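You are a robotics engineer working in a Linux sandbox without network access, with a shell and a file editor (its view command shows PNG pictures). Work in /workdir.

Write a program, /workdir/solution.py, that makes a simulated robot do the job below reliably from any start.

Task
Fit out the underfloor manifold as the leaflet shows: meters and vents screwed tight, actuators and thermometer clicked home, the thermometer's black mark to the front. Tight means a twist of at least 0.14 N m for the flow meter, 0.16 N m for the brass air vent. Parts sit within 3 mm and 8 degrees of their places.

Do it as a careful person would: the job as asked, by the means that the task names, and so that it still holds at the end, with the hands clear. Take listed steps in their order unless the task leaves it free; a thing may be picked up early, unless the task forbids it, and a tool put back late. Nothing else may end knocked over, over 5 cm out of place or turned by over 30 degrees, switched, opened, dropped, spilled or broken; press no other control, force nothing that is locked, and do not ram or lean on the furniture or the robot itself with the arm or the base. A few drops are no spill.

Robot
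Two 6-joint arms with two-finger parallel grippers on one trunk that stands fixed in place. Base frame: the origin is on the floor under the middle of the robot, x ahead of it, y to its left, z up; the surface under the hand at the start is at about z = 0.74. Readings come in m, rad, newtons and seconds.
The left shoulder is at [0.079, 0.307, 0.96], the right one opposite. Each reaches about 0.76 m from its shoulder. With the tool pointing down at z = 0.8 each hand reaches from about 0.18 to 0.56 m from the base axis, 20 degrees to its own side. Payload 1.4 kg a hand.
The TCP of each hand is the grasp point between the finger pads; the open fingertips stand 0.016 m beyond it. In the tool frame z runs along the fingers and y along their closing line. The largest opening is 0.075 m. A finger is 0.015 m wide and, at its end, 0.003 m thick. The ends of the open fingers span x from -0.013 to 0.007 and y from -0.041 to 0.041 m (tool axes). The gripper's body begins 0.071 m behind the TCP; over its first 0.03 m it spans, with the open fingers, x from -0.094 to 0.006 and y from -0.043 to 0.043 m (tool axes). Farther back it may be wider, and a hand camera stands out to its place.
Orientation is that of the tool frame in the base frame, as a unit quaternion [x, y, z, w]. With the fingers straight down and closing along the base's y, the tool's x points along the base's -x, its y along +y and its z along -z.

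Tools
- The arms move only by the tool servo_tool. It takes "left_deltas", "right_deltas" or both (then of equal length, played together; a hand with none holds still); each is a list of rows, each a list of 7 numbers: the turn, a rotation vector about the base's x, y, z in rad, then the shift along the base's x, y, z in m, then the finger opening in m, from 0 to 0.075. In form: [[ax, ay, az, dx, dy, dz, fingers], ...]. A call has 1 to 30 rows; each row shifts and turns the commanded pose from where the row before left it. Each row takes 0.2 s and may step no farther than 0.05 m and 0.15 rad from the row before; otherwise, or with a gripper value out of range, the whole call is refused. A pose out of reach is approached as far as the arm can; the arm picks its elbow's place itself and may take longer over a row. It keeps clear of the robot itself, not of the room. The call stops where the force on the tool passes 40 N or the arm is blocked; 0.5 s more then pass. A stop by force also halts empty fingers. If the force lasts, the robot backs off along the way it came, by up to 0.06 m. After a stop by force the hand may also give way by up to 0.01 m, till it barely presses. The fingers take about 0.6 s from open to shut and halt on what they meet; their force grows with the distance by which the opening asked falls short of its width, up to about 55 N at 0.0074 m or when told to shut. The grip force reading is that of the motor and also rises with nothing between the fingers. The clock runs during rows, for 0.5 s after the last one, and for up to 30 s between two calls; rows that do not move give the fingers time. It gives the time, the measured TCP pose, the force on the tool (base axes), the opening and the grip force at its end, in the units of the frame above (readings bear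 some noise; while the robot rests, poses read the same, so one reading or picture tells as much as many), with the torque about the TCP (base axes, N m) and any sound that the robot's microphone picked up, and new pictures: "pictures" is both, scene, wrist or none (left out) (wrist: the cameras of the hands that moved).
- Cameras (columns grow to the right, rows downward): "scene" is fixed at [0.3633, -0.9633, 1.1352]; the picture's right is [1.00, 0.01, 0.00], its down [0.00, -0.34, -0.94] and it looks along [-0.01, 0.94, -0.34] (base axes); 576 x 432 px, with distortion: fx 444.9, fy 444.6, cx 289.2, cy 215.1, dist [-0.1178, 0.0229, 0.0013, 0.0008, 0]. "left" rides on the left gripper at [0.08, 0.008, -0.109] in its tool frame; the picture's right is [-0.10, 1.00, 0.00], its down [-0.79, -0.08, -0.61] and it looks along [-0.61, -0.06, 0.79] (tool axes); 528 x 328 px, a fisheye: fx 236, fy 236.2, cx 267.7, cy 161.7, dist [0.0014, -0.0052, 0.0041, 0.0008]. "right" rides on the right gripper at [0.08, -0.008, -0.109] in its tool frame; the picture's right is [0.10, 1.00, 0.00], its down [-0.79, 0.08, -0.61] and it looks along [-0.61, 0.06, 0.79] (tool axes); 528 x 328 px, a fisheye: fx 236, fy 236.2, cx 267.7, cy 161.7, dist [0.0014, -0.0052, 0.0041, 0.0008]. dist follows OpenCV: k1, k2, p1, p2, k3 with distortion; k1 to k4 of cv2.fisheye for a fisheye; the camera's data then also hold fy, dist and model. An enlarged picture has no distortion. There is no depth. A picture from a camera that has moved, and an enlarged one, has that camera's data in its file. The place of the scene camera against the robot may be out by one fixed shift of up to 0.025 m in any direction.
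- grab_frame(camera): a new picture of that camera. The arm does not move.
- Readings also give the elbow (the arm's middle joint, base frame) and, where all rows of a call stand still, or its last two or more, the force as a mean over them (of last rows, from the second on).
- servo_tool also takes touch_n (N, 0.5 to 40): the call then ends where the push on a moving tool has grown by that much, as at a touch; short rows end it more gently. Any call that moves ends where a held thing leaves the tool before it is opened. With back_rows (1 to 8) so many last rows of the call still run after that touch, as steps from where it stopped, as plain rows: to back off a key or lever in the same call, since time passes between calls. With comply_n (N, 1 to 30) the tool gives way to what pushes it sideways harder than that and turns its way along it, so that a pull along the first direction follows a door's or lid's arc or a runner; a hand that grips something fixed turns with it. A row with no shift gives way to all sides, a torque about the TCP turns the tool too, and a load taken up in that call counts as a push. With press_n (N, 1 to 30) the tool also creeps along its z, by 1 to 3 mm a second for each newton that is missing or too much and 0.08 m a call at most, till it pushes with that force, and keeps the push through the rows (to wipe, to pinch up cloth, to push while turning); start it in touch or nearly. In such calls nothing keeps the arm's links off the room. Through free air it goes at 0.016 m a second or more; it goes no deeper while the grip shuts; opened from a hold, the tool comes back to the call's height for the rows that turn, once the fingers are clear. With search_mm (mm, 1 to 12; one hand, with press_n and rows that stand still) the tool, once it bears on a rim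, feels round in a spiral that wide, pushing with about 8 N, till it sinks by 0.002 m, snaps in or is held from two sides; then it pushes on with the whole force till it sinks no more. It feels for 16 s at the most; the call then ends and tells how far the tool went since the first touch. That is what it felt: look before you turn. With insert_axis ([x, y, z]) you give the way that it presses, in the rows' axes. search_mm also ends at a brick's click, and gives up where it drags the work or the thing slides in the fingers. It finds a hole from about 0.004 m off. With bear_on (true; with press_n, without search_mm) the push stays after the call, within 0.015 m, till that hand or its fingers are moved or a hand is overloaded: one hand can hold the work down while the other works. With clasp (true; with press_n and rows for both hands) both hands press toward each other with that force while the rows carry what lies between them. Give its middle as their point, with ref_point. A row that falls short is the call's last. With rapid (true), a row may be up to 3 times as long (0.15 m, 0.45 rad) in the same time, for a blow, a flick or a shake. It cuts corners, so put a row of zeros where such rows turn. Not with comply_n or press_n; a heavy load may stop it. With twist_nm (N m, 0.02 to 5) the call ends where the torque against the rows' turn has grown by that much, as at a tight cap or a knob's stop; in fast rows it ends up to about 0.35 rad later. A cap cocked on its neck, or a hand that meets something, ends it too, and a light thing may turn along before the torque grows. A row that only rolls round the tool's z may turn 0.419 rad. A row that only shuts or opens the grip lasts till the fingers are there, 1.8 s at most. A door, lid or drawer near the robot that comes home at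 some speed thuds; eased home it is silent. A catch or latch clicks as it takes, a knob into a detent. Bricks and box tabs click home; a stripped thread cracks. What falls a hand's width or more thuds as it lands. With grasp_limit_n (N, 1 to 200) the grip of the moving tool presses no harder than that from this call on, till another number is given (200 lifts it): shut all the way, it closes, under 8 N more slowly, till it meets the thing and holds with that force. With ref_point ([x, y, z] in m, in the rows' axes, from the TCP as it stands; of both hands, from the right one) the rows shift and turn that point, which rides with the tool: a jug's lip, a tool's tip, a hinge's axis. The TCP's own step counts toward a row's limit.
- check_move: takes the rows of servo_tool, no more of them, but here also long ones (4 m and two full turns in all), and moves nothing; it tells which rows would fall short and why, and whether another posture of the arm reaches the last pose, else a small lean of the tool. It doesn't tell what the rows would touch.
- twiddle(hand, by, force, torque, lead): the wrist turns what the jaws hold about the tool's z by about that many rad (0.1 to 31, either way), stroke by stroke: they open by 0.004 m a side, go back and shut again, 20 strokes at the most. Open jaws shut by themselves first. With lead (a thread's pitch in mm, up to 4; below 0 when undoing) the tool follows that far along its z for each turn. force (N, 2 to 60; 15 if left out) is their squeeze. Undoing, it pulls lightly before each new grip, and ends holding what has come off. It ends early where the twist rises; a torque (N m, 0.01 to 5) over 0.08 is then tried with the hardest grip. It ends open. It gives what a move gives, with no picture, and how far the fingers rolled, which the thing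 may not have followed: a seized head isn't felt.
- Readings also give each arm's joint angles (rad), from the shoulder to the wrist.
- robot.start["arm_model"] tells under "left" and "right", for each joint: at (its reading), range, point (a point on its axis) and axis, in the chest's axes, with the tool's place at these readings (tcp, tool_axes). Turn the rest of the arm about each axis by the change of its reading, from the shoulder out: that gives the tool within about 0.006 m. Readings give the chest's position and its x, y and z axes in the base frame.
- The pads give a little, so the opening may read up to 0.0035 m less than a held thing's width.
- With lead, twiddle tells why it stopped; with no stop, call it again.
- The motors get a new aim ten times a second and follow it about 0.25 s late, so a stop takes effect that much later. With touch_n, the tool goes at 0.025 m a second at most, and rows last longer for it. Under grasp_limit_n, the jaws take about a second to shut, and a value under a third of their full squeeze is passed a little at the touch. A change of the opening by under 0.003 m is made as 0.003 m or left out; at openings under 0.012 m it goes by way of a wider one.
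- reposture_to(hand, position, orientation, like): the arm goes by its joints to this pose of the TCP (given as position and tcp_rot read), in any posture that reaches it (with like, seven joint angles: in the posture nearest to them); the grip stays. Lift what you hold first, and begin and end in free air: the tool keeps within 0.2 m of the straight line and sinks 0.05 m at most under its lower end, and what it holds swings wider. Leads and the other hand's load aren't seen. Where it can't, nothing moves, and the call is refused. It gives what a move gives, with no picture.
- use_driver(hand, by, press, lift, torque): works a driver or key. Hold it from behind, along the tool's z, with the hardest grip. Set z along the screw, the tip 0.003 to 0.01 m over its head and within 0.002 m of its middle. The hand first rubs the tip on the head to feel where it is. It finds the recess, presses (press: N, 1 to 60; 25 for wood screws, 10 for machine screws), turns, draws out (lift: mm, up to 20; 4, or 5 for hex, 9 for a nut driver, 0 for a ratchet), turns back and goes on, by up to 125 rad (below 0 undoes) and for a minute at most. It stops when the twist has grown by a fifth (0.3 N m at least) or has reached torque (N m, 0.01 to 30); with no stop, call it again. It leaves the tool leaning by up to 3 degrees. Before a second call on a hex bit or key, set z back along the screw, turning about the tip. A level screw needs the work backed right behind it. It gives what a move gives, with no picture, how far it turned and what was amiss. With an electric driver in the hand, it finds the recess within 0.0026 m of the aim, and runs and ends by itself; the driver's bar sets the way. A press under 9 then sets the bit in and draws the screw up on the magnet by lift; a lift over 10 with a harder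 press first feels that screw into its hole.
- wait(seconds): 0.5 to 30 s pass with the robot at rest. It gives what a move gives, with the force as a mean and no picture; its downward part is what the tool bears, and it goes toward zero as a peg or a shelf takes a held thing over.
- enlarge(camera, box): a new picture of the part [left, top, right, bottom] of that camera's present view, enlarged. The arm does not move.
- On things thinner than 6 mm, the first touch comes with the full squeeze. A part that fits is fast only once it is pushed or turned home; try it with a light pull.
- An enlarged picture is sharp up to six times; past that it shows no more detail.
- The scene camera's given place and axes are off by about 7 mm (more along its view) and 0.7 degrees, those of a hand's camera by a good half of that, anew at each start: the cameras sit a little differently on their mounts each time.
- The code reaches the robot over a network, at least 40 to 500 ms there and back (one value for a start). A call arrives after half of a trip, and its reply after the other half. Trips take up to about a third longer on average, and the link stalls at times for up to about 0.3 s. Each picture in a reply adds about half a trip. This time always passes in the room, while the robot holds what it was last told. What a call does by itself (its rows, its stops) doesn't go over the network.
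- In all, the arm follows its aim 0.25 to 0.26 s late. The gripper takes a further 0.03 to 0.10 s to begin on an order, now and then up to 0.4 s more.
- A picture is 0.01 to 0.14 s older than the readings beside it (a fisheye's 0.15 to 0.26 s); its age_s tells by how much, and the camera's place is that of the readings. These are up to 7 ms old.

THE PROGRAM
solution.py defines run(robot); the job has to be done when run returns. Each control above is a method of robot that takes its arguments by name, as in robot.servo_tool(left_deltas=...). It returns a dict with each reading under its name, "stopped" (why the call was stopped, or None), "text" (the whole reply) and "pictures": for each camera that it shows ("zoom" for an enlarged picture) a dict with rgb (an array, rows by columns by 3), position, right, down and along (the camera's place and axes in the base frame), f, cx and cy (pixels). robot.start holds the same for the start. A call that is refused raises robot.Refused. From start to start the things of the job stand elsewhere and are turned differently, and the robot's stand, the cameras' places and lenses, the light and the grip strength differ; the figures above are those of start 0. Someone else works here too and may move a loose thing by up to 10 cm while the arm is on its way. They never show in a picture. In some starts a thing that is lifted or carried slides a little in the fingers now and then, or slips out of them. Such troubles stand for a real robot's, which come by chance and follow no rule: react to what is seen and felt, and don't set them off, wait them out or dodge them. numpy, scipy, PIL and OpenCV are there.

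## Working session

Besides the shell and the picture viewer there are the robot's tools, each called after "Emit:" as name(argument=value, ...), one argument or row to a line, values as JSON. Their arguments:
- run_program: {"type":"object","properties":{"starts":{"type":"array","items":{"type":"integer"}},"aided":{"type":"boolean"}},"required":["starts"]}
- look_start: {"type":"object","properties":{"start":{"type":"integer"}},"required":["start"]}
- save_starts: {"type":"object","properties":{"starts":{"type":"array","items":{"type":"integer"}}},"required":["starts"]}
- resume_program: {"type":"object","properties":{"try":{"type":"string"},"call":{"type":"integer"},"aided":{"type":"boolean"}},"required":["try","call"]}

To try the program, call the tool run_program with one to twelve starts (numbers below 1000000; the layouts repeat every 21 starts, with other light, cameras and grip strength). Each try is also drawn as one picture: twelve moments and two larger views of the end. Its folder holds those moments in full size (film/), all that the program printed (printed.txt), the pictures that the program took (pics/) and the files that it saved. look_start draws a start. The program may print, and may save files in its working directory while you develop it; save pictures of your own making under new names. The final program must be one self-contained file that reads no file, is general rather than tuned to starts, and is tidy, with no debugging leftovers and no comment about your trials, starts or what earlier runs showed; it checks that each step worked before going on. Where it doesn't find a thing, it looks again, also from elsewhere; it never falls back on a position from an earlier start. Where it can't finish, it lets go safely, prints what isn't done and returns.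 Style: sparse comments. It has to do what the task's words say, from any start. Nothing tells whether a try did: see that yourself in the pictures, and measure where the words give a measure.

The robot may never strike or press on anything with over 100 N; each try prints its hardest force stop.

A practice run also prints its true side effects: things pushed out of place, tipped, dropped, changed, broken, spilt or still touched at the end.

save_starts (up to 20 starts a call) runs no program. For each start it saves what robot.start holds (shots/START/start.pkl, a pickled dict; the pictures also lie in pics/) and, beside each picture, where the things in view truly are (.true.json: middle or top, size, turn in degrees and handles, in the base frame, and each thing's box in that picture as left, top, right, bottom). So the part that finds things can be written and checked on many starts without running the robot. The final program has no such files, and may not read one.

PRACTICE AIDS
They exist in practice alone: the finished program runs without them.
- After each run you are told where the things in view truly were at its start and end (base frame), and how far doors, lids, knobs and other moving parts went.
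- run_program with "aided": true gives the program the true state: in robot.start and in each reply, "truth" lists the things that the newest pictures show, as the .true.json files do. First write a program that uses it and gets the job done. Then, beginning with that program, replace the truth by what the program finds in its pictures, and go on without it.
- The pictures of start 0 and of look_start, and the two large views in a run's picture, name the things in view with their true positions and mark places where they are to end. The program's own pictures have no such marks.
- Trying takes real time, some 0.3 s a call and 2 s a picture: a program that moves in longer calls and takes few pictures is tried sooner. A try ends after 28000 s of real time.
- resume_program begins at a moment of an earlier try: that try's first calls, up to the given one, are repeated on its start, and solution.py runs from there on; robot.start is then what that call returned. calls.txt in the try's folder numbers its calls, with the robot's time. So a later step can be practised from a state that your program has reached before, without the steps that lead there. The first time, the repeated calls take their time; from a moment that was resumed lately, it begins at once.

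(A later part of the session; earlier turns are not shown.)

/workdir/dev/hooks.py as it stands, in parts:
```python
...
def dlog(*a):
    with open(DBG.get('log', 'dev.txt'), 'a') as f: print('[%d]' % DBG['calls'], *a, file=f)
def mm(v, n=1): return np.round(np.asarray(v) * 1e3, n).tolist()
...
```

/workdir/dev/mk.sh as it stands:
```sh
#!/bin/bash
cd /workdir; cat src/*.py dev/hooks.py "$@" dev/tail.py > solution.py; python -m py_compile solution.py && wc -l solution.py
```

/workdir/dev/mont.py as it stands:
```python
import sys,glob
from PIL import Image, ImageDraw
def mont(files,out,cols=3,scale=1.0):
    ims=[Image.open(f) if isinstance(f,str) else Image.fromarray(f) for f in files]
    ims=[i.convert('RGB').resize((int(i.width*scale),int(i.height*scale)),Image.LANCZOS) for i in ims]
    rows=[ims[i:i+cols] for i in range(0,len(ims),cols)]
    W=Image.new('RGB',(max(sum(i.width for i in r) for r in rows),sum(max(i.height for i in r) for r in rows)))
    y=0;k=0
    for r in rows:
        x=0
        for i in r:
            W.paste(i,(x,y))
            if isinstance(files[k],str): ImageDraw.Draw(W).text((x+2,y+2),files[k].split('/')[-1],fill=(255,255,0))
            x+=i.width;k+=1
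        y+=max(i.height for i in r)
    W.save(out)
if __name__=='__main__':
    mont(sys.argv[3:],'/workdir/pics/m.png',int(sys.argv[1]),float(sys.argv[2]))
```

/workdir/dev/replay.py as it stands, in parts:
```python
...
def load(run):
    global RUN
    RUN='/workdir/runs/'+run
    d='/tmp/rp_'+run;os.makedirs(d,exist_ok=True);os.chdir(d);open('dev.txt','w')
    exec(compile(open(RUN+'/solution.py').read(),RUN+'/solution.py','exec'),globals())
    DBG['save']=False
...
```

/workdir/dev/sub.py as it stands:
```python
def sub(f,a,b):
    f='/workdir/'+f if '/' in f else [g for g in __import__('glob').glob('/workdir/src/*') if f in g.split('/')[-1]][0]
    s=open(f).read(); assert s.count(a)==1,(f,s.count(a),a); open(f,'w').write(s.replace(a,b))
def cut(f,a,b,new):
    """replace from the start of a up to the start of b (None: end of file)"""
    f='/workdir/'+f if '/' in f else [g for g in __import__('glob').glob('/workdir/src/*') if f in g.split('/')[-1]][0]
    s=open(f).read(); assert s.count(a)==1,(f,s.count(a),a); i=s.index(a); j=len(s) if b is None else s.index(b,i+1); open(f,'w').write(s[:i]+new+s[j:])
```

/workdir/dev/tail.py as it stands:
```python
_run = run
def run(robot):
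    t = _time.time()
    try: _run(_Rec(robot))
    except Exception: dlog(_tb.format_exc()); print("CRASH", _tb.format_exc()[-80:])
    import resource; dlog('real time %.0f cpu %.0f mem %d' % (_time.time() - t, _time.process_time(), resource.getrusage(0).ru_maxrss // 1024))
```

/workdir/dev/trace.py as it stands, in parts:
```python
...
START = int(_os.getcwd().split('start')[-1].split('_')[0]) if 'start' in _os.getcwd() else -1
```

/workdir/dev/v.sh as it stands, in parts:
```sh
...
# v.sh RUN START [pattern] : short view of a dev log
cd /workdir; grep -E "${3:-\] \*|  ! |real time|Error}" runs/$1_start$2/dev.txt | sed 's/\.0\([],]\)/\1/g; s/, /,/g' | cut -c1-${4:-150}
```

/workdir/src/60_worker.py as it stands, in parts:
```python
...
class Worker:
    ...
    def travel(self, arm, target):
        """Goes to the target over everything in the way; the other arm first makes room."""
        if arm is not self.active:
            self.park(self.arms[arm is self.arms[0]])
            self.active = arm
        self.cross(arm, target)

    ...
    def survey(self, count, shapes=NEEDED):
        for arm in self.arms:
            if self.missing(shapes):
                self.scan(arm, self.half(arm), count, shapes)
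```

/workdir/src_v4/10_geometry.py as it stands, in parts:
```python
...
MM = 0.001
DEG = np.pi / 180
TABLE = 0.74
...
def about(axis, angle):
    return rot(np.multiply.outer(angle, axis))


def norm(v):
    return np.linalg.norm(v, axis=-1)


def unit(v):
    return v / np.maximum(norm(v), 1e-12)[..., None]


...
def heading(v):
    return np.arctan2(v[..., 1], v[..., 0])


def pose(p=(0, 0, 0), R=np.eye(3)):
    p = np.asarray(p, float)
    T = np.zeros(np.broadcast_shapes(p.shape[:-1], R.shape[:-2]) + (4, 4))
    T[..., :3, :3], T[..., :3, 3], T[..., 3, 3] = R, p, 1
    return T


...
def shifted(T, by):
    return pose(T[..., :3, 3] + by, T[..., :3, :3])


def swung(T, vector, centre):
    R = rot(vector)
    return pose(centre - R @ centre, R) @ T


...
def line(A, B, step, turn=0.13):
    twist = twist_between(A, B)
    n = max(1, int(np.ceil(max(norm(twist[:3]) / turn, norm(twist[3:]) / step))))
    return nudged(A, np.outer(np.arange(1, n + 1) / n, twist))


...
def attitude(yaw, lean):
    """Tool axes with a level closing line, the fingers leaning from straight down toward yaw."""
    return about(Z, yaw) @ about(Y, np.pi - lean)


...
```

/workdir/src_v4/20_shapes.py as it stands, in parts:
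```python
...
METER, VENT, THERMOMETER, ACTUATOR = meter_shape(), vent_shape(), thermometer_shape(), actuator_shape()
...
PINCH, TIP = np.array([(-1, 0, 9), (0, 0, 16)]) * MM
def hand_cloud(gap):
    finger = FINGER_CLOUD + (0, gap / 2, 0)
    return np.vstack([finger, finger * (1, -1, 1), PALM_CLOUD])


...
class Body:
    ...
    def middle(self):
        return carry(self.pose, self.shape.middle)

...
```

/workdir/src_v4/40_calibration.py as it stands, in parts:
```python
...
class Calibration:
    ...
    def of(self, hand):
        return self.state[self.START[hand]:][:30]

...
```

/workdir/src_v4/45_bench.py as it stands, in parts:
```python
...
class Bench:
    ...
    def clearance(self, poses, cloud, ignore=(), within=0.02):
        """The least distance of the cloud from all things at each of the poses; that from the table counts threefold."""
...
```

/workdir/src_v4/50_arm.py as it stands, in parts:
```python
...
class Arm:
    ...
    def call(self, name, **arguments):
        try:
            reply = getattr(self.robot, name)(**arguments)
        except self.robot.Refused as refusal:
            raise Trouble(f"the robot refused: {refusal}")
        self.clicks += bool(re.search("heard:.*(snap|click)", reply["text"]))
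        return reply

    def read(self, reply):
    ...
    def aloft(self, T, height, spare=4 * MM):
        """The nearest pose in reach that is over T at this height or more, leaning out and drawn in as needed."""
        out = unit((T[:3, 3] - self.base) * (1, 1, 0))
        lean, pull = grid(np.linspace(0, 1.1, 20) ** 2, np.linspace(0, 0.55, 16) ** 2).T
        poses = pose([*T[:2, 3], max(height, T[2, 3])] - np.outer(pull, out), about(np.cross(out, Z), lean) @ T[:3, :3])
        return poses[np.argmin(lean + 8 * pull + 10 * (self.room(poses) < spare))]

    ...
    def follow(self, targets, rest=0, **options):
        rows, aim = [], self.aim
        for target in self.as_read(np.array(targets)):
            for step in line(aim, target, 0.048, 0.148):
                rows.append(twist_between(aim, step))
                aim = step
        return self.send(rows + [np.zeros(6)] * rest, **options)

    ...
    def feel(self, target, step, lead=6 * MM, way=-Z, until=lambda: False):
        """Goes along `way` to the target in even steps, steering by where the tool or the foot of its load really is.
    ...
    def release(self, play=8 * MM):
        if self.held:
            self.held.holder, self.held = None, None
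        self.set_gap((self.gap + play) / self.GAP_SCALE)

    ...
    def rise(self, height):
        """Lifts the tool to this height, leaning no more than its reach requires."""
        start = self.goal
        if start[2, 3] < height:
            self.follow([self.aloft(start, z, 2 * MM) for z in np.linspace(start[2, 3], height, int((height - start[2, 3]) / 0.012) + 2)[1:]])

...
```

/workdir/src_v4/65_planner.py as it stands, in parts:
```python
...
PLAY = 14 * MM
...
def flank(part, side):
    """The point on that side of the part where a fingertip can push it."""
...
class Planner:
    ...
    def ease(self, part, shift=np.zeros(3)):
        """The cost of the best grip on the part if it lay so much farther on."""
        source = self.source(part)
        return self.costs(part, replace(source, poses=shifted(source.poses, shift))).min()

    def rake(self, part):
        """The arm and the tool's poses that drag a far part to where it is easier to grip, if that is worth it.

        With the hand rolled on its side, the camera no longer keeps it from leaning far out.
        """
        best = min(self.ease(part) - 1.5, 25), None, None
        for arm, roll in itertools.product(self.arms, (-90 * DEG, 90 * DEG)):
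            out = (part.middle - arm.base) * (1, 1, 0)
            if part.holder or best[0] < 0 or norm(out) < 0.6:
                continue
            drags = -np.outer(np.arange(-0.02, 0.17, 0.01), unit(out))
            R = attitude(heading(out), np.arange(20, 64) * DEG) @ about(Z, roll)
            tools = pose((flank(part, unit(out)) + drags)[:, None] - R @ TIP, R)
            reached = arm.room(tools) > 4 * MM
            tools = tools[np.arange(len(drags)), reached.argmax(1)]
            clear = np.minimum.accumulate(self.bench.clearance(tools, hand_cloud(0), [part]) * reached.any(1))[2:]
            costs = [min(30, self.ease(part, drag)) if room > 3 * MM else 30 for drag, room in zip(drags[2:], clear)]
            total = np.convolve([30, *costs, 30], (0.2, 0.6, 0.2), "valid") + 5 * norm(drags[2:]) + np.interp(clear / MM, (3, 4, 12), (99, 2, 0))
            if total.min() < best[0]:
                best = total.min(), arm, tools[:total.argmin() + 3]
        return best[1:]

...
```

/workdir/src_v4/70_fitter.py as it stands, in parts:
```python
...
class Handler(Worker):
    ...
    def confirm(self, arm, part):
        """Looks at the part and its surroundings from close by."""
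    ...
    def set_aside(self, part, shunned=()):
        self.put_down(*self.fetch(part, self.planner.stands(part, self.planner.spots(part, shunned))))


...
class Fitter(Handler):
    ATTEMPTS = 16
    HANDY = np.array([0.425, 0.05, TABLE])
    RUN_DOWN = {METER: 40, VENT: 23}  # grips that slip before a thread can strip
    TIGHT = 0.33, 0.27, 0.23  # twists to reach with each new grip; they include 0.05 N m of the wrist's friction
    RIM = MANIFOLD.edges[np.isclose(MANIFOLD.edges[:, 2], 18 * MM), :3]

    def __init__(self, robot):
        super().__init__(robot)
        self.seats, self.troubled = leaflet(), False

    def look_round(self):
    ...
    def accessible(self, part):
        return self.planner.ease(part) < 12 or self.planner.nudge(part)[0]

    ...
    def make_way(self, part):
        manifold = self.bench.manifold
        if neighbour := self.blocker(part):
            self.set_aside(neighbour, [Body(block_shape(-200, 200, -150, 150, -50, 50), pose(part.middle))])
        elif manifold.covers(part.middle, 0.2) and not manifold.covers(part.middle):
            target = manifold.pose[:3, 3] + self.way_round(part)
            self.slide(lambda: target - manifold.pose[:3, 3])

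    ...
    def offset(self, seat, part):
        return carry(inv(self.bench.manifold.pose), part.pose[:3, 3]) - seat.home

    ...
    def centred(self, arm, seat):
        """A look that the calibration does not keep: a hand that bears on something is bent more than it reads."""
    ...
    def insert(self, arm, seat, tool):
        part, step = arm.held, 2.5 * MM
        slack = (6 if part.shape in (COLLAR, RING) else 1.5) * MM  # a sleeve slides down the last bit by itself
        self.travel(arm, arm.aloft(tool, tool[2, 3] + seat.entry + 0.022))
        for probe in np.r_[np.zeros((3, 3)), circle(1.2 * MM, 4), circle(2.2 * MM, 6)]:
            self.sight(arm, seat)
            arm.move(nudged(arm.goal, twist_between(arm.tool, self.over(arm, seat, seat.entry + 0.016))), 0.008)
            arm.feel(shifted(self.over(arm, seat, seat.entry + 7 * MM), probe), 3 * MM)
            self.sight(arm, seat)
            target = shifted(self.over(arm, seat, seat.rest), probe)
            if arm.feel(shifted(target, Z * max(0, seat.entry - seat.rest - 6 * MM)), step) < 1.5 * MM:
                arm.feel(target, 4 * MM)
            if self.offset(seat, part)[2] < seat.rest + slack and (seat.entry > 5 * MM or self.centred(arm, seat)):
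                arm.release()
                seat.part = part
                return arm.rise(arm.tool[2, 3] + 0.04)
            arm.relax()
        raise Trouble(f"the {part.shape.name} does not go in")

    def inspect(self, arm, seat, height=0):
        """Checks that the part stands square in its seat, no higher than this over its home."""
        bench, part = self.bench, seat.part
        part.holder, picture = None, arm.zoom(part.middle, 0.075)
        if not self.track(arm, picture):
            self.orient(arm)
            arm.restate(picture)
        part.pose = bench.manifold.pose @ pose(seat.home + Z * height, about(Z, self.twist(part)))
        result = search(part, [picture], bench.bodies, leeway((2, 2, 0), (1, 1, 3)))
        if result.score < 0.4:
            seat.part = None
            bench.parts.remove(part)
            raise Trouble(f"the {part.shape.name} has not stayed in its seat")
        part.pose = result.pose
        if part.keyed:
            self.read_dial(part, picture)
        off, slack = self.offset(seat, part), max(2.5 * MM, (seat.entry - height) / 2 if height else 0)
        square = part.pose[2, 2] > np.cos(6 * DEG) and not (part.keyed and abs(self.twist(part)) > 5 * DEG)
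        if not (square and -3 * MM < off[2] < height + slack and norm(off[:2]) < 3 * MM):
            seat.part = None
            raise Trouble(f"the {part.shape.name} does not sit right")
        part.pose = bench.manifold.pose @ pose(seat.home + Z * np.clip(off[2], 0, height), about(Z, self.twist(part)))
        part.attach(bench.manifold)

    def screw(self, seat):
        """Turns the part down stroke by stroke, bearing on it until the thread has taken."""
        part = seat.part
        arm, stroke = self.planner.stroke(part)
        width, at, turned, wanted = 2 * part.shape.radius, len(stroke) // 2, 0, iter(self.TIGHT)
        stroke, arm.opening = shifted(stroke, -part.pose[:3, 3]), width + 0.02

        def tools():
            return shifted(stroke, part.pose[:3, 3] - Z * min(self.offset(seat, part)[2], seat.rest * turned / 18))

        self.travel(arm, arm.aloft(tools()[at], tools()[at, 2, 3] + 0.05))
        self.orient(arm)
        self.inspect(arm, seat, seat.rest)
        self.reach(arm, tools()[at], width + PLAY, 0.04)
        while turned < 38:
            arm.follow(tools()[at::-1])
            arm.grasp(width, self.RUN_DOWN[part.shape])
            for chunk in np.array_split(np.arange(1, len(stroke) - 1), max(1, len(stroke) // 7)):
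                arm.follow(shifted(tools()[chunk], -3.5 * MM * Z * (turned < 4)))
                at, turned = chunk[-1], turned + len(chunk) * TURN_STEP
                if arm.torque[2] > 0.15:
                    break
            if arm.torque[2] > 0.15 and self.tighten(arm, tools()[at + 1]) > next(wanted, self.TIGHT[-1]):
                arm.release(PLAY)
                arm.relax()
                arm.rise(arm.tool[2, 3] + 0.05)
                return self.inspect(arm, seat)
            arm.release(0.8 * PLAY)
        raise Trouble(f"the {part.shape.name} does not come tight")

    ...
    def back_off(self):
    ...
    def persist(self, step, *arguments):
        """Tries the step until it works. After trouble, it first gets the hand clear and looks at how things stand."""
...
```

```bash
cd /workdir && python - <<'EOF'
exec(open('dev/sub.py').read())
sub('70_','''            if self.offset(seat, part)[2] < seat.rest + slack and (seat.entry > 5 * MM or self.centred(arm, seat)):
                arm.release()
''','''            if self.offset(seat, part)[2] < seat.rest + slack and (seat.entry - seat.rest > 5 * MM or self.centred(arm, seat)):
                if part.shape in (METER, VENT):
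                    self.start_thread(arm)
                arm.release()
''')
sub('70_','''    def inspect(self, arm, seat, height=0):''','''    def start_thread(self, arm):
        """A short turn while bearing on the part, so that it cannot topple when it is let go."""
        tools = swung(arm.goal, np.outer(np.arange(0, 25, 4) * DEG, -Z), arm.held.pose[:3, 3])
        pressing = shifted(tools, -self.BEARING * Z)
        room = np.minimum(arm.room(pressing), self.bench.clearance(tools, hand_cloud(arm.gap + PLAY), [arm.held]))
        if count := np.minimum.accumulate(room > 2 * MM).sum():
            arm.follow([*pressing[:count], tools[count - 1]])

    def inspect(self, arm, seat, height=0):''')
sub('70_','''    RUN_DOWN = {''','''    BEARING = 3.5 * MM  # so far ahead of the tool, the command makes it press with a few newtons
    RUN_DOWN = {''')
sub('70_','-3.5 * MM * Z * (turned < 4)','-self.BEARING * Z * (turned < 4)')
EOF
grep -n "^\[.*\* " runs/027_start63/dev.txt | awk -F: '$1>1740' | cut -c1-150 | sed 's/\.0\([],]\)/\1/g; s/, /,/g' | uniq -f1 | head -24; sed -n 1,60p dev/dry.py | cut -c1-220; grep -n "def joints" -A14 src/40_calibration.py
```

```text
1752:[1330] * take actuator(L93 az-95)@[556,-293,760] r [556,-297,764] az -95 lean -18 room 37
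1766:[1340] * insert actuator r [377,7,870] az 59 lean 74 room 53
1791:[1356] * centred True
1796:[1360] * press
1821:[1381] * pressed twist 149.4
1822:[1381] * DONE actuator [28,-48] t=2201 cpu=155
1845:[1402] * stock - actuator(L179 az133)@[777,-271,766] + actuator(L93 az-107)@[791,-325,761]
1846:[1402] * TROUBLE the actuator has moved
1850:[1405] * TROUBLE there is no way to get at the actuator
exec(open('/workdir/dev/off.py').read())
class Dry:
    class Refused(Exception): pass
    def __init__(s,F): s.F=F;s.aim={a.name:a.aim for a in F.arms};s.t=0;s.width=0;s.turned=0;s.mode=None;s.start=F.arms[0].robot.start
    def servo_tool(s,**k):
        DBG['calls']+=1
        a=s.F.arms['left_deltas' in k];n=a.name;rows=np.array(k[n+'_deltas']);assert len(rows)<=30 and norm(rows[:,:3]).max()<=.15 and norm(rows[:,3:6]).max()<=.05,rows
        for r in rows: s.aim[n]=nudged(s.aim[n],r[:6])
        s.t+=.2*len(rows)+.7;q,sp=inverse(a.base,s.aim[n]);g=rows[-1,6];r=dict(a.reply)
        if sp<0 or (q<JOINT_LOW).any() or (q>JOINT_HIGH).any(): dlog('* LIMIT',dg(q,0),mm(sp))
        if g==0 and s.mode=='screw': s.turned-=rows[:,2].sum()
        r.update({'time_s':s.t,'stopped':None,'text':'heard: snap' if s.mode=='press' else '',n+'_position':s.aim[n][:3,3],n+'_joint angles':[-a.side*q[0],q[1],0,q[2],q[3],a.side*q[4]+np.pi/2,-a.side*q[5]],
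          n+'_finger_gap':g or s.width/1.043,n+'_torque':[0,0,.3 if s.turned>18 and g==0 else .03]});return r
    def pic(s,n):
        a=s.F.arms[n=='left'];C=s.aim[n]@a.mount;return dict(a.lens,position=C[:3,3],right=C[:3,0],down=C[:3,1],along=C[:3,2])
    def grab_frame(s,camera): DBG['calls']+=1;s.t+=.4;return dict(text='',pictures={camera:s.pic(camera)})
    def enlarge(s,camera,box): DBG['calls']+=1;s.t+=.4;return dict(text='',pictures=dict(zoom=s.pic(camera)))
search=fit=lambda body,*a,**k:Fit(body.pose,.7,200,np.zeros((6,6)),np.zeros(6))
tint_scores=lambda b,p,o,poses,g,**k:np.ones(poses.shape[:-2])
suspects=lambda *a:[]
Bench.chart=lambda *a:None
def _mode(name):
    f=getattr(Fitter,name)
    def g(s,seat):
        R=s.arms[0].robot;R.mode,R.turned=name,0
        try: return f(s,seat)
        finally: R.mode=None
    setattr(Fitter,name,g)
_mode('screw');_mode('press')
_g=Arm.grasp
Arm.grasp=lambda a,w,*f:(setattr(a.robot,'width',w),_g(a,w,*f))[1]
def dry(s,log='/tmp/dry.txt',edit=None):
    F=world(s);R=Dry(F);b=F.bench;rng=np.random.default_rng(s);DBG['log']=log;open(log,'w');DBG['calls']=0
    for sh in (ACTUATOR,COLLAR,RING):
        while len(b.of(sh))<4:
            p=np.array([rng.uniform(.35,.69),rng.uniform(-.4,-.15),TABLE])
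            if b.elbow_room(p[None])[0]>.05: b.parts.append(Body(sh,shifted(sh.resting(93*DEG*(sh is ACTUATOR and rng.random()<.6),rng.uniform(0,7)),p)))
    for a in F.arms: a.robot=R
    if edit: edit(F)
    t=time.time();F.work();F.persist(F.withdraw)
    print(s,'done',sum(x.done for x in F.seats),'sim %.0f calls %d cpu %.0f'%(R.t,DBG['calls'],time.time()-t),{k:open(log).read().count(k) for k in('put_down','TROUBLE','LIMIT')});return F
if __name__=='__main__':
    for s in sys.argv[1:]: dry(int(s),'/tmp/dry%s.txt'%s)
67:    def joints(self, arm, targets):
68-        """The joint readings at which the tool is truly at the targets, and the metres left to the arm's limits."""
69-        true, spare = inverse(arm.base, inv(self.base_error(arm)) @ targets)
70-        q = true - self.of(arm.name)[self.OFFSET]
71-        for _ in range(3):
72-            q = true - self.joint_errors(arm, q.clip(JOINT_LOW, JOINT_HIGH))
73-        return q, np.minimum(spare, 0.1 * np.minimum(q - JOINT_LOW, JOINT_HIGH - q).min(-1))
74-
75-    def mount(self, arm):
76-        return nudged(arm.mount, self.of(arm.name)[self.MOUNT])
77-
78-    def sensitivity(self, arm, point):
79-        """The twist, at a point, by which all that the hand's camera sees appears off, for each unknown."""
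80-        _, points, axes = forward(arm.base, arm.q + self.joint_errors(arm, arm.q))
81-        offsets = self.of(arm.name)[self.OFFSET]
```

```bash
cd /workdir && python - <<'EOF'
exec(open('dev/sub.py').read())
sub('65_','np.arange(20, 64) * DEG) @ about(Z, roll)','np.arange(20, 76) * DEG) @ about(Z, roll)')
cut('65_','''            clear = np.minimum.accumulate(self.bench.clearance(tools, hand_cloud(0), [part]) * reached.any(1))[2:]''','''        return best[1:]''','''            clear = self.bench.clearance(tools, hand_cloud(0), [part]) * reached.any(1)
            first = np.argmax(clear[:4] > 3 * MM)  # at the end of its reach, it drags the part by its top
            clear, drags = np.minimum.accumulate(clear[first:])[4 - first:], drags[4:]
            costs = [min(30, self.ease(part, drag)) if room > 3 * MM else 30 for drag, room in zip(drags, clear)]
            total = np.convolve([costs[0], *costs, 30], (0.2, 0.6, 0.2), "valid") + 5 * norm(drags) + first
            total += np.interp(clear / MM, (3, 4, 12), (99, 2, 0))
            if total.min() < best[0]:
                best = total.min(), arm, tools[first:total.argmin() + 5]
''')
EOF
cat > dev/e10.py <<'EOF'

print=lambda *a,**k: None
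def _work(F):
    F.persist(F.look_round); b = F.bench; arm = F.arms[0]; rng = np.random.default_rng(START); res = []
    dist = lambda p: norm((p.middle - arm.base)[:2])
    used = []
    for k in range(3):
        part = max((p for p in b.loose if p not in used and p.middle[1] < -.24 and (p.shape is ACTUATOR or k == 2)), key=dist); used.append(part); shape = part.shape
        try:
            arm.opening = 0
            u = unit((part.middle - arm.base) * (1, 1, 0))
            F.travel(arm, arm.aloft(pose(part.middle, attitude(heading(u), 30 * DEG)), .86)); F.confirm(arm, part)
            u = unit((part.middle - arm.base) * (1, 1, 0)); D = rng.uniform(.72, .75) - dist(part)
            R = attitude(heading(u), np.arange(20, 62) * DEG) @ about(Z, -90 * DEG)
            p0 = flank(part, -u); p0[2] = min(p0[2], TABLE + .012)
            tools = pose((p0 + np.outer(np.arange(-.012, D, .003), u))[:, None] - R @ TIP, R); ok = arm.room(tools) > 4 * MM
            tools = tools[np.arange(len(tools)), ok.argmax(1)][ok.any(1)]
            F.travel(arm, arm.aloft(tools[0], .83)); arm.feel(tools[0], .008, .008)
            arm.follow(np.vstack([line(a, c, 1.5 * MM) for a, c in zip(tools, tools[1:])])); arm.follow(tools[::-1][:6])
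            part.pose = shifted(part.pose, u * D); arm.rise(.86)
            tr = lambda: [(mm(t['centre'], 0), mm(norm((t['centre'] - arm.base)[:2]), 0)) for t in arm.call('grab_frame', camera='right').get('truth', []) if shape.name.split()[-1] in t['name'] and norm((t['centre'] - arm.base)[:2]) > .69]
            dlog('* TRUTH', shape.name, tr())
        except (Trouble, IndexError, ValueError):
            F.back_off(); continue
        def step():
            F.survey(3, [shape])
            p = max(b.of(shape), key=dist); used.append(p)
            if p.mishaps and not p.holder and not F.accessible(p): F.make_way(p)
            F.set_aside(p)
        F.ATTEMPTS = 4; res.append((shape.name, F.persist(step)))
    __import__('builtins').print(res)
Fitter.work = _work
EOF
dev/mk.sh dev/trace.py dev/e10.py
```

```text
2498 solution.py
```

Emit:
run_program(
  starts=[0,2,5,7],
  aided=true,
)

```text
start 0: the program ran to its end; ended at 477 s after 363 calls; force stops 0; side effects: none; picture: runs/029_start0/film.png
truly, at the start (base frame, m): underfloor manifold middle [0.518, -0.005, 0.8], turned -91.0 degrees; red locking collar middle [0.36, 0.054, 0.749], turned -32.0 degrees; red locking collar middle [0.674, -0.023, 0.749], turned -51.0 degrees; red locking collar middle [0.355, -0.237, 0.749], turned 21.0 degrees; red locking collar middle [0.33, -0.387, 0.749], turned -42.0 degrees; grey adapter ring middle [0.283, -0.278, 0.747], turned 73.0 degrees; grey adapter ring middle [0.493, -0.352, 0.747], turned 143.0 degrees; grey adapter ring middle [0.365, -0.17, 0.747], turned 162.0 degrees; grey adapter ring middle [0.41, -0.475, 0.747], turned 49.0 degrees; flow meter middle [0.426, 0.425, 0.787], turned -85.0 degrees; flow meter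 middle [0.486, 0.43, 0.787], turned -85.0 degrees; flow meter middle [0.431, 0.371, 0.787], turned -85.0 degrees; flow meter middle [0.491, 0.376, 0.787], turned -85.0 degrees; brass air vent middle [0.441, 0.313, 0.784], turned -85.0 degrees; brass air vent middle [0.51, 0.319, 0.784], turned -85.0 degrees; dial thermometer middle [0.569, 0.402, 0.761], turned -85.0 degrees
truly, at the end (base frame, m): underfloor manifold middle [0.518, -0.005, 0.8], turned -91.0 degrees; red locking collar middle [0.36, 0.054, 0.749], turned -32.0 degrees; red locking collar middle [0.674, -0.023, 0.749], turned -51.0 degrees; red locking collar middle [0.355, -0.237, 0.749], turned 21.0 degrees; red locking collar middle [0.33, -0.387, 0.749], turned -42.0 degrees; grey adapter ring middle [0.283, -0.278, 0.747], turned 73.0 degrees; grey adapter ring middle [0.335, -0.558, 0.747], turned 117.0 degrees; grey adapter ring middle [0.365, -0.17, 0.747], turned 162.0 degrees; grey adapter ring middle [0.41, -0.475, 0.747], turned 49.0 degrees; flow meter middle [0.426, 0.425, 0.787], turned -85.0 degrees; flow meter middle [0.486, 0.43, 0.787], turned -85.0 degrees; flow meter middle [0.431, 0.371, 0.787], turned -85.0 degrees; flow meter middle [0.491, 0.376, 0.787], turned -85.0 degrees; brass air vent middle [0.441, 0.313, 0.784], turned -85.0 degrees; brass air vent middle [0.51, 0.319, 0.784], turned -85.0 degrees; dial thermometer middle [0.569, 0.402, 0.761], turned -85.0 degrees
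[('actuator', True), ('actuator', True), ('adapter ring', True)]

start 2: the program ran to its end; ended at 532 s after 296 calls; force stops 0; side effects: none; picture: runs/029_start2/film.png
truly, at the start (base frame, m): underfloor manifold middle [0.572, 0.009, 0.8], turned -91.0 degrees; red locking collar middle [0.346, -0.181, 0.749], turned 156.0 degrees; red locking collar middle [0.343, 0.079, 0.749], turned -13.0 degrees; red locking collar middle [0.356, -0.064, 0.749], turned 64.0 degrees; grey adapter ring middle [0.586, -0.414, 0.747], turned 112.0 degrees; grey adapter ring middle [0.414, -0.119, 0.747], turned 101.0 degrees; grey adapter ring middle [0.407, 0.056, 0.747], turned 130.0 degrees; grey adapter ring middle [0.414, -0.479, 0.747], turned 92.0 degrees; flow meter middle [0.409, 0.416, 0.787], turned -96.0 degrees; flow meter middle [0.468, 0.41, 0.787], turned -96.0 degrees; flow meter middle [0.403, 0.361, 0.787], turned -96.0 degrees; flow meter middle [0.463, 0.355, 0.787], turned -96.0 degrees; brass air vent middle [0.403, 0.303, 0.784], turned -96.0 degrees; brass air vent middle [0.472, 0.296, 0.784], turned -96.0 degrees; dial thermometer middle [0.545, 0.367, 0.761], turned -96.0 degrees; white actuator middle [0.569, -0.271, 0.759], turned 82.0 degrees
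truly, at the end (base frame, m): underfloor manifold middle [0.619, 0.015, 0.8], turned -77.0 degrees; red locking collar middle [0.769, 0.235, 0.749], turned 177.0 degrees; red locking collar middle [0.346, -0.181, 0.749], turned 156.0 degrees; red locking collar middle [0.343, 0.079, 0.749], turned -13.0 degrees; red locking collar middle [0.356, -0.064, 0.749], turned 64.0 degrees; grey adapter ring middle [0.798, -0.454, 0.747], turned 114.0 degrees; grey adapter ring middle [0.414, -0.119, 0.747], turned 101.0 degrees; grey adapter ring middle [0.407, 0.056, 0.747], turned 130.0 degrees; grey adapter ring middle [0.414, -0.479, 0.747], turned 92.0 degrees; flow meter middle [0.409, 0.416, 0.787], turned -96.0 degrees; flow meter middle [0.468, 0.41, 0.787], turned -96.0 degrees; flow meter middle [0.403, 0.361, 0.787], turned -96.0 degrees; flow meter middle [0.463, 0.355, 0.787], turned -96.0 degrees; brass air vent middle [0.403, 0.303, 0.784], turned -96.0 degrees; brass air vent middle [0.472, 0.296, 0.784], turned -96.0 degrees; dial thermometer middle [0.545, 0.367, 0.761], turned -96.0 degrees
[('actuator', True), ('actuator', True), ('adapter ring', False)]

start 5: the program ran to its end; ended at 606 s after 338 calls; force stops 2, the hardest at 47 N; side effects: none; picture: runs/029_start5/film.png
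truly, at the start (base frame, m): underfloor manifold middle [0.505, -0.01, 0.8], turned -88.0 degrees; red locking collar middle [0.355, 0.065, 0.749], turned 34.0 degrees; red locking collar middle [0.299, 0.112, 0.749], turned 147.0 degrees; red locking collar middle [0.321, -0.065, 0.749], turned -49.0 degrees; grey adapter ring middle [0.692, -0.282, 0.747], turned 2.0 degrees; grey adapter ring middle [0.52, -0.423, 0.747], turned 93.0 degrees; grey adapter ring middle [0.384, -0.384, 0.747], turned 79.0 degrees; grey adapter ring middle [0.367, -0.321, 0.747], turned 53.0 degrees; flow meter middle [0.447, 0.368, 0.787], turned -79.0 degrees; flow meter middle [0.506, 0.379, 0.787], turned -79.0 degrees; flow meter middle [0.458, 0.314, 0.787], turned -79.0 degrees; flow meter middle [0.516, 0.326, 0.787], turned -79.0 degrees; brass air vent middle [0.474, 0.258, 0.784], turned -79.0 degrees; brass air vent middle [0.542, 0.272, 0.784], turned -79.0 degrees; dial thermometer middle [0.591, 0.361, 0.761], turned -79.0 degrees; white actuator middle [0.516, -0.301, 0.759], turned -102.0 degrees
truly, at the end (base frame, m): underfloor manifold middle [0.534, -0.005, 0.8], turned -79.0 degrees; red locking collar middle [0.355, 0.065, 0.749], turned 34.0 degrees; red locking collar middle [0.299, 0.112, 0.749], turned 147.0 degrees; red locking collar middle [0.321, -0.065, 0.749], turned -49.0 degrees; grey adapter ring middle [0.419, -0.481, 0.747], turned -31.0 degrees; grey adapter ring middle [0.52, -0.423, 0.747], turned 93.0 degrees; grey adapter ring middle [0.384, -0.384, 0.747], turned 79.0 degrees; grey adapter ring middle [0.367, -0.321, 0.747], turned 53.0 degrees; flow meter middle [0.447, 0.368, 0.787], turned -79.0 degrees; flow meter middle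 [0.506, 0.379, 0.787], turned -79.0 degrees; flow meter middle [0.458, 0.314, 0.787], turned -79.0 degrees; flow meter middle [0.516, 0.326, 0.787], turned -79.0 degrees; brass air vent middle [0.474, 0.258, 0.784], turned -79.0 degrees; brass air vent middle [0.542, 0.272, 0.784], turned -79.0 degrees; dial thermometer middle [0.591, 0.361, 0.761], turned -79.0 degrees; white actuator middle [0.516, -0.301, 0.759], turned -102.0 degrees
[('actuator', True), ('actuator', True), ('adapter ring', True)]

start 7: the program ran to its end; ended at 427 s after 294 calls; force stops 0; side effects: none; picture: runs/029_start7/film.png
truly, at the start (base frame, m): underfloor manifold middle [0.562, 0.028, 0.8], turned -90.0 degrees; red locking collar middle [0.384, 0.217, 0.749], turned 53.0 degrees; red locking collar middle [0.713, 0.058, 0.749], turned 179.0 degrees; red locking collar middle [0.325, -0.166, 0.749], turned 3.0 degrees; red locking collar middle [0.339, 0.088, 0.749], turned -142.0 degrees; grey adapter ring middle [0.463, -0.401, 0.747], turned -27.0 degrees; grey adapter ring middle [0.552, -0.384, 0.747], turned 35.0 degrees; grey adapter ring middle [0.373, -0.065, 0.747], turned -131.0 degrees; grey adapter ring middle [0.443, -0.324, 0.747], turned 98.0 degrees; flow meter middle [0.433, 0.401, 0.787], turned -61.0 degrees; flow meter middle [0.485, 0.43, 0.787], turned -61.0 degrees; flow meter middle [0.46, 0.353, 0.787], turned -61.0 degrees; flow meter middle [0.512, 0.382, 0.787], turned -61.0 degrees; brass air vent middle [0.493, 0.305, 0.784], turned -61.0 degrees; brass air vent middle [0.554, 0.339, 0.784], turned -61.0 degrees; dial thermometer middle [0.572, 0.439, 0.761], turned -61.0 degrees
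truly, at the end (base frame, m): underfloor manifold middle [0.562, 0.028, 0.8], turned -90.0 degrees; red locking collar middle [0.384, 0.217, 0.749], turned 53.0 degrees; red locking collar middle [0.713, 0.058, 0.749], turned 179.0 degrees; red locking collar middle [0.339, 0.088, 0.749], turned -142.0 degrees; grey adapter ring middle [0.463, -0.401, 0.747], turned -27.0 degrees; grey adapter ring middle [0.552, -0.384, 0.747], turned 35.0 degrees; grey adapter ring middle [0.443, -0.324, 0.747], turned 98.0 degrees; flow meter middle [0.433, 0.401, 0.787], turned -61.0 degrees; flow meter middle [0.485, 0.43, 0.787], turned -61.0 degrees; flow meter middle [0.46, 0.353, 0.787], turned -61.0 degrees; flow meter middle [0.512, 0.382, 0.787], turned -61.0 degrees; brass air vent middle [0.493, 0.305, 0.784], turned -61.0 degrees; brass air vent middle [0.554, 0.339, 0.784], turned -61.0 degrees; dial thermometer middle [0.572, 0.439, 0.761], turned -61.0 degrees; white actuator middle [0.546, -0.241, 0.765], turned -87.0 degrees; white actuator middle [0.427, -0.248, 0.765], turned -59.0 degrees
[('actuator', True), ('actuator', True), ('actuator', True)]
```

```bash
cd /workdir && for s in 0 2 5 7; do echo == $s; grep -h "\* TRUTH\|\* rake\|\* take\|TROUBLE\|  ! " runs/029_start$s/dev.txt | sed 's/\.0\([],)]\)/\1/g; s/, /,/g; s/  */ /g' | cut -c1-118 | uniq -f1; done
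```

```text
== 0
== 2
== 5
== 7
```

```bash
cd /workdir && ls runs/029_start0; ls -la runs/029_start0/dev.txt; for s in 0 2 5 7; do echo == $s; grep -ah -E "\* TRUTH|\* rake|\* take|TROUBLE|  ! " runs/029_start$s/dev.txt | sed 's/\.0\([],)]\)/\1/g; s/, /,/g; s/  */ /g' | cut -c1-118 | uniq -f1; done
```

```text
calls.txt
dbg
dev.txt
film
film.png
log.pkl
pics
printed.txt
solution.py
-rw-r--r-- 1 agent agent 0 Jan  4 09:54 runs/029_start0/dev.txt
== 0
== 2
== 5
== 7
```

```bash
cd /workdir && cat > /tmp/a.py <<'EOF'
import pickle,numpy as np,sys
for s in (0,2,5,7):
    f=open('runs/029_start%d/log.pkl'%s,'rb');i=0;prev=None;print('==',s);last=None
    while True:
        try: n,k,r=pickle.load(f)
        except Exception: break
        if n=='servo_tool' and 'right_deltas' in k:
            R=np.array(k['right_deltas']);d=R[:,3:6].sum(0);p=np.array(r['right_position'])
            if R[-1,6]==0 and r['right_finger_gap']<.005 and p[2]<.80 and abs(d[0])>.015 and abs(d[2])<.02 or r['stopped']:
                print(i,'OUT' if d[0]>0 else 'IN',(d*1e3).round(),(p*1e3).round(),(r['stopped'] or '')[:40],r['right_contact_force'], 'before:',last if d[0]<0 else '')
        if r.get('truth'):
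            last=[(t['name'].split()[-1],round(1e3*np.linalg.norm(np.array(t['centre'][:2])-(.06,-.3))),round(t['centre'][2]*1e3)) for t in r['truth'] if np.linalg.norm(np.array(t['centre'][:2])-(.06,-.3))>.66 and t['centre'][1]<-.1]
        i+=1
EOF
python /tmp/a.py
```

```text
== 0
74 OUT [37. -2.  3.] [ 657. -361.  773.]  [-5.2, 1.1, 0.6] before: 
75 OUT [34. -4.  0.] [ 684. -365.  766.]  [-1.1, 1.0, 0.0] before: 
76 OUT [40. -4. -1.] [ 731. -370.  771.]  [-0.3, -0.8, 0.6] before: 
77 OUT [42. -5. -2.] [ 770. -375.  768.]  [-1.0, -0.6, 1.2] before: 
117 IN [-75.   6.   6.] [ 741. -369.  800.]  [0.9, 0.4, 1.3] before: []
171 OUT [33.  1.  2.] [ 566. -289.  766.]  [-3.2, 0.1, 0.5] before: 
172 OUT [33.  0.  1.] [ 600. -290.  767.]  [-2.9, -0.2, 1.3] before: 
173 OUT [33.  0.  1.] [ 632. -290.  766.]  [-3.6, -0.7, 0.4] before: 
174 OUT [34.  1.  1.] [ 667. -290.  767.]  [-4.1, -0.2, -0.1] before: 
175 OUT [37.  1. -0.] [ 702. -289.  767.]  [-3.3, -0.4, 0.5] before: 
176 OUT [40.  1. -2.] [ 738. -289.  761.]  [-2.2, -0.1, 0.9] before: 
177 OUT [24.  0. -2.] [ 761. -288.  755.]  [1.5, 0.7, -0.4] before: 
294 OUT [32. -3.  2.] [ 496. -350.  761.]  [-2.2, 0.4, 0.5] before: 
295 OUT [32. -4.  0.] [ 528. -353.  761.]  [-1.8, 0.4, 0.6] before: 
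296 OUT [31. -4.  0.] [ 559. -357.  761.]  [-2.4, -0.2, 0.8] before: 
297 OUT [32. -4.  1.] [ 592. -360.  762.]  [-2.9, 0.3, 0.3] before: 
298 OUT [31. -4.  1.] [ 624. -364.  762.]  [-3.8, 0.8, 0.9] before: 
299 OUT [32. -4.  1.] [ 655. -367.  762.]  [-4.9, 0.3, 1.1] before: 
300 OUT [33. -5.  0.] [ 689. -372.  763.]  [-2.8, -0.4, 0.5] before: 
301 OUT [39. -5. -2.] [ 728. -377.  762.]  [-1.4, -0.8, 0.7] before: 
302 OUT [30. -4. -2.] [ 752. -380.  755.]  [-1.3, 0.1, 0.1] before: 
319 IN [-92.  16.   6.] [ 702. -372.  766.]  [4.3, -0.7, 3.3] before: [('ring', 722, 748)]
320 IN [-47.   6.   0.] [ 654. -365.  763.]  [4.2, 0.5, 3.1] before: []
== 2
85 OUT [42. -1.  4.] [ 690. -341.  760.]  [4.3, 0.0, -0.6] before: 
86 OUT [43. -3. -2.] [ 734. -344.  757.]  [0.3, 0.4, -0.5] before: 
109 IN [-64.   8.   7.] [ 748. -384.  792.]  [-0.2, 0.8, 0.8] before: []
156 OUT [32.  3.  5.] [ 621. -251.  772.]  [-17.6, -6.1, 15.6] before: 
157 OUT [34.  3.  0.] [ 657. -247.  777.]  [-13.6, -6.3, 18.8] before: 
158 OUT [38.  3. -1.] [ 710. -237.  780.]  [-12.0, -3.9, 20.2] before: 
159 OUT [42.  4. -1.] [ 755. -240.  767.]  [-3.2, -1.1, 1.1] before: 
261 OUT [30. -6.  3.] [ 582. -413.  764.]  [-2.8, 1.5, 1.5] before: 
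262 OUT [30. -7.  1.] [ 613. -419.  764.]  [-2.8, 1.1, 0.3] before: 
263 OUT [29. -7.  1.] [ 643. -426.  764.]  [-4.6, 1.1, 1.3] before: 
264 OUT [33. -7.  0.] [ 670. -431.  756.]  [2.2, 1.4, -1.2] before: 
265 OUT [38. -8. -1.] [ 709. -440.  759.]  [-2.6, 1.2, 0.9] before: 
266 OUT [40. -9. -2.] [ 751. -449.  756.]  [0.0, 0.3, 1.2] before: 
267 OUT [15. -3. -1.] [ 766. -453.  757.]  [0.7, -0.1, 1.5] before: 
288 IN [-76.   6.  -1.] [ 593. -351.  993.] stopped in row 6 (right hand): the arm w [1.8, 0.6, 1.8] before: [('ring', 754, 747)]
== 5
69 OUT [41. -5.  3.] [ 609. -371.  772.]  [-3.9, 0.2, 0.3] before: 
70 OUT [42. -6.  1.] [ 651. -376.  773.]  [-4.6, -0.2, -0.1] before: 
71 OUT [41. -6.  1.] [ 690. -382.  772.]  [0.9, 0.3, 0.7] before: 
72 OUT [40. -6. -0.] [ 730. -387.  770.]  [-2.2, 0.6, 1.5] before: 
73 OUT [39. -6. -1.] [ 769. -393.  771.]  [-4.0, -0.2, 0.9] before: 
159 OUT [35.  4. -5.] [ 562. -254.  782.] stopped in row 20 (right hand): the forc [-5.8, -3.0, 11.6] before: 
160 OUT [205.  12. -13.] [ 582. -249.  780.] stopped in row 3 (right hand): the force [0.1, -0.1, 0.0] before: 
223 OUT [37.  1.  2.] [ 700. -280.  767.]  [-3.1, 0.0, 0.6] before: 
224 OUT [38.  1. -0.] [ 736. -280.  765.]  [-2.9, 0.0, 0.7] before: 
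225 OUT [33.  1. -1.] [ 768. -281.  763.]  [-4.3, -0.5, 1.4] before: 
299 IN [-94.  -3.  10.] [ 694. -280.  765.]  [-3.7, 0.3, 1.9] before: [('ring', 732, 748)]
300 IN [-20.  -0.   1.] [ 676. -280.  764.]  [-2.4, 0.1, 1.0] before: []
== 7
89 OUT [41. -2.  6.] [ 708. -335.  764.]  [4.0, 0.8, -0.5] before: 
90 OUT [40. -3. -1.] [ 748. -338.  762.]  [3.2, 0.1, -1.9] before: 
91 OUT [24. -2. -1.] [ 774. -338.  769.]  [0.5, 0.1, 1.2] before: 
192 OUT [39.  4.  5.] [ 695. -243.  760.]  [4.0, 0.1, -1.1] before: 
193 OUT [40.  3. -0.] [ 733. -240.  759.]  [3.3, 0.9, -2.3] before: 
194 OUT [38.  3. -1.] [ 774. -237.  762.]  [2.4, 0.3, -0.6] before: 
257 OUT [40.  3.  6.] [ 732. -276.  768.]  [0.8, -0.3, 0.9] before: 
258 OUT [42.  1. -1.] [ 774. -275.  768.]  [-3.6, -0.4, 1.7] before: 
```

```bash
cd /workdir && cat > /tmp/a.py <<'EOF'
import pickle,numpy as np,sys,cv2
f=open('runs/029_start2/log.pkl','rb');i=0
while i<290:
    n,k,r=pickle.load(f)
    if i in(287,288): print(n,r['text'].split('\n')[0][:300],r.get('stopped'),r.get('right_joint angles'))
    i+=1
out=[]
for s,idx in ((7,(92,195,259)),(0,(178,)),(5,(74,))):
  f=open('runs/029_start%d/log.pkl'%s,'rb');i=0;idx=list(idx)
  while idx:
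    n,k,r=pickle.load(f)
    if i>idx[0] and n=='grab_frame':
        cv2.imwrite('/tmp/p%d_%d.png'%(s,idx[0]),cv2.imdecode(r['pictures']['right']['rgb'],1)[...,::-1]);idx.pop(0)
    i+=1
EOF
rm -f /tmp/p?_*.png; python /tmp/a.py; ls runs/029_start7/film; python dev/mont.py 3 0.7 /tmp/p?_*.png
```

```text
enlarge 4.38 times; it has an f, cx and cy of its own None None
servo_tool time_s: 520.6 stopped in row 6 (right hand): the arm was blocked; the commanded pose is now the measured one [0.035, 1.148, 0.0, 0.042, 1.545, 2.196, 0.873]
00_0s.png
01_23s.png
02_43s.png
03_69s.png
04_92s.png
05_121s.png
06_149s.png
07_190s.png
08_240s.png
09_298s.png
10_353s.png
11_427s.png
```

View /workdir/pics/m.png

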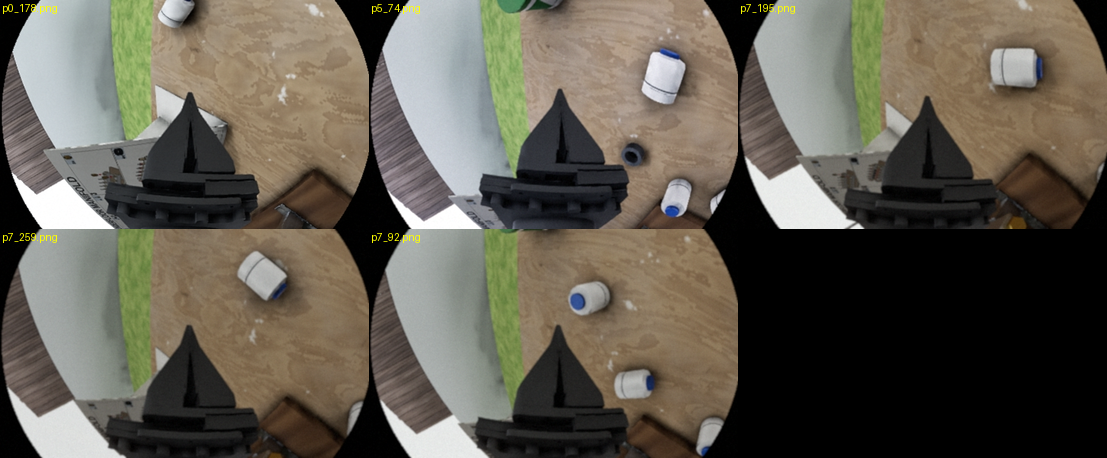

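```bash
cd /workdir && cat > /tmp/a.py <<'EOF'
import pickle,numpy as np,sys,cv2
f=open('runs/029_start2/log.pkl','rb');i=0
while 1:
    try: n,k,r=pickle.load(f)
    except EOFError: break
    if i>266 and n=='servo_tool' and 'right_deltas' in k:
        R=np.array(k['right_deltas']);print(i,len(R),R.sum(0)[:6].round(3),r['right_position'],r['right_joint angles'],(r['stopped'] or '')[:18],[l[:150] for l in r['text'].split('\n') if 'reach' in l or 'limit' in l])
    i+=1
EOF
python /tmp/a.py; grep -l "held up" runs/0{19,20,22,24,27}_*/printed.txt; grep -h "  ! " runs/0{19,20,22,24,27}_*/dev.txt | grep -v "left the tool\|heard" | cut -c1-200 | head
```

```text
267 11 [-0.023 -0.103  0.     0.015 -0.003 -0.001] [0.7665, -0.453, 0.7566] [-0.141, 1.709, 0.0, 0.187, 0.323, 1.618, -1.504]  []
268 6 [ 0.019  0.086 -0.    -0.014  0.003  0.001] [0.7559, -0.4514, 0.7622] [-0.141, 1.744, 0.0, 0.047, 0.494, 1.618, -1.504]  []
269 9 [-0.     0.    -0.    -0.     0.     0.104] [0.7509, -0.4499, 0.855] [-0.141, 1.491, 0.0, 0.171, 0.656, 1.618, -1.504]  []
271 2 [0. 0. 0. 0. 0. 0.] [0.7542, -0.4505, 0.8649] [-0.141, 1.494, 0.0, 0.141, 0.656, 1.618, -1.504]  []
272 3 [-0.006 -0.006 -0.001  0.004  0.002  0.001] [0.7526, -0.4474, 0.8556] [-0.136, 1.477, 0.0, 0.201, 0.637, 1.618, -1.504]  []
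273 5 [-0.018 -0.083  0.001  0.003 -0.002  0.052] [0.7604, -0.4504, 0.9095] [-0.14, 1.445, 0.0, 0.115, 0.658, 1.618, -1.504]  []
274 3 [ 0.008  0.01   0.001  0.003  0.002 -0.007] [0.7586, -0.4485, 0.8993] [-0.136, 1.417, 0.0, 0.197, 0.63, 1.618, -1.504]  []
275 5 [-0.018 -0.083  0.001  0.002 -0.002  0.051] [0.7631, -0.4511, 0.9502] [-0.14, 1.34, 0.0, 0.213, 0.607, 1.618, -1.506]  []
276 3 [ 0.008  0.026  0.001  0.001  0.001 -0.01 ] [0.7652, -0.4494, 0.9523] [-0.136, 1.382, 0.0, 0.133, 0.628, 1.618, -1.506]  []
277 4 [-0.018 -0.082 -0.     0.001 -0.001  0.044] [0.7644, -0.4505, 0.9839] [-0.138, 1.316, 0.0, 0.171, 0.616, 1.618, -1.506]  []
278 16 [ 1.185  0.369 -0.972 -0.24   0.103 -0.002] [0.5771, -0.3579, 0.9863] [-0.113, 1.126, 0.0, 0.049, 1.541, 1.562, -0.012]  []
283 11 [-0.183 -0.242 -0.869  0.064 -0.005  0.001] [0.5927, -0.3509, 0.992] [0.03, 1.152, 0.0, 0.038, 1.545, 2.171, 0.862]  []
288 6 [-0.007 -0.024 -0.005 -0.076  0.006 -0.001] [0.5927, -0.3514, 0.9934] [0.035, 1.148, 0.0, 0.042, 1.545, 2.196, 0.873] stopped in row 6 ( []
289 3 [0. 0. 0. 0. 0. 0.] [0.5927, -0.3514, 0.9933] [0.035, 1.148, 0.0, 0.042, 1.545, 2.196, 0.873]  []
290 17 [ 0.42   0.194 -0.122 -0.375 -0.21   0.04 ] [0.5927, -0.3514, 0.9933] [0.035, 1.148, 0.0, 0.042, 1.545, 2.196, 0.873]  ['right hand out of reach, approached as far as the arm can: row 1 (row 1: joint 3, 4 at its end (1 is at the shoulder); short by 0.019 m and 0.017 rad)']
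291 3 [0. 0. 0. 0. 0. 0.] [0.5927, -0.3514, 0.9933] [0.035, 1.148, 0.0, 0.042, 1.545, 2.196, 0.873]  []
292 11 [ 0.352  0.386  0.822 -0.149  0.012 -0.002] [0.5927, -0.3514, 0.9933] [0.035, 1.148, 0.0, 0.042, 1.545, 2.196, 0.873]  ['right hand out of reach, approached as far as the arm can: row 1 (row 1: joint 3, 4 at its end (1 is at the shoulder); short by 0.009 m and 0.07 rad)']
293 3 [0. 0. 0. 0. 0. 0.] [0.5927, -0.3514, 0.9933] [0.035, 1.148, 0.0, 0.042, 1.545, 2.196, 0.873]  []
294 11 [ 0.352  0.386  0.822 -0.149  0.012 -0.002] [0.5927, -0.3514, 0.9933] [0.035, 1.148, 0.0, 0.042, 1.545, 2.196, 0.873]  ['right hand out of reach, approached as far as the arm can: row 1 (row 1: joint 3, 4 at its end (1 is at the shoulder); short by 0.008 m and 0.07 rad)']
295 3 [0. 0. 0. 0. 0. 0.] [0.5927, -0.3514, 0.9933] [0.035, 1.148, 0.0, 0.042, 1.545, 2.196, 0.873]  []
296 11 [ 0.352  0.386  0.822 -0.149  0.012 -0.002] [0.5927, -0.3514, 0.9933] [0.035, 1.148, 0.0, 0.042, 1.545, 2.196, 0.873]  ['right hand out of reach, approached as far as the arm can: row 1 (row 1: joint 3, 4 at its end (1 is at the shoulder); short by 0.008 m and 0.07 rad)']
runs/019_start34/printed.txt
[295]    ! servo_tool stopped=None ["left hand out of reach, approached as far as the arm can: row 1 (row 1: the arm can't take that pose from this posture; short by 0.0 m and 0.052 rad)"]
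[646]    ! servo_tool stopped=None ['left hand out of reach, approached as far as the arm can: row 19 (row 19: joint 4 at its end (1 is at the shoulder); short by 0.013 m and 0.14 rad)']
[454]    ! servo_tool stopped=None ["left hand out of reach, approached as far as the arm can: row 1 (row 1: the arm can't take that pose from this posture; short by 0.0 m and 0.052 rad)"]
[511]    ! servo_tool stopped=None ["right hand out of reach, approached as far as the arm can: row 1 (row 1: the arm can't take that pose from this posture; short by 0.0 m and 0.052 rad)"]
[794]    ! servo_tool stopped=None ["right hand out of reach, approached as far as the arm can: row 1 (row 1: the arm can't take that pose from this posture; short by 0.0 m and 0.052 rad)"]
[1439]    ! servo_tool stopped=None ['the right forearm leant on something, up to 6 N']
```

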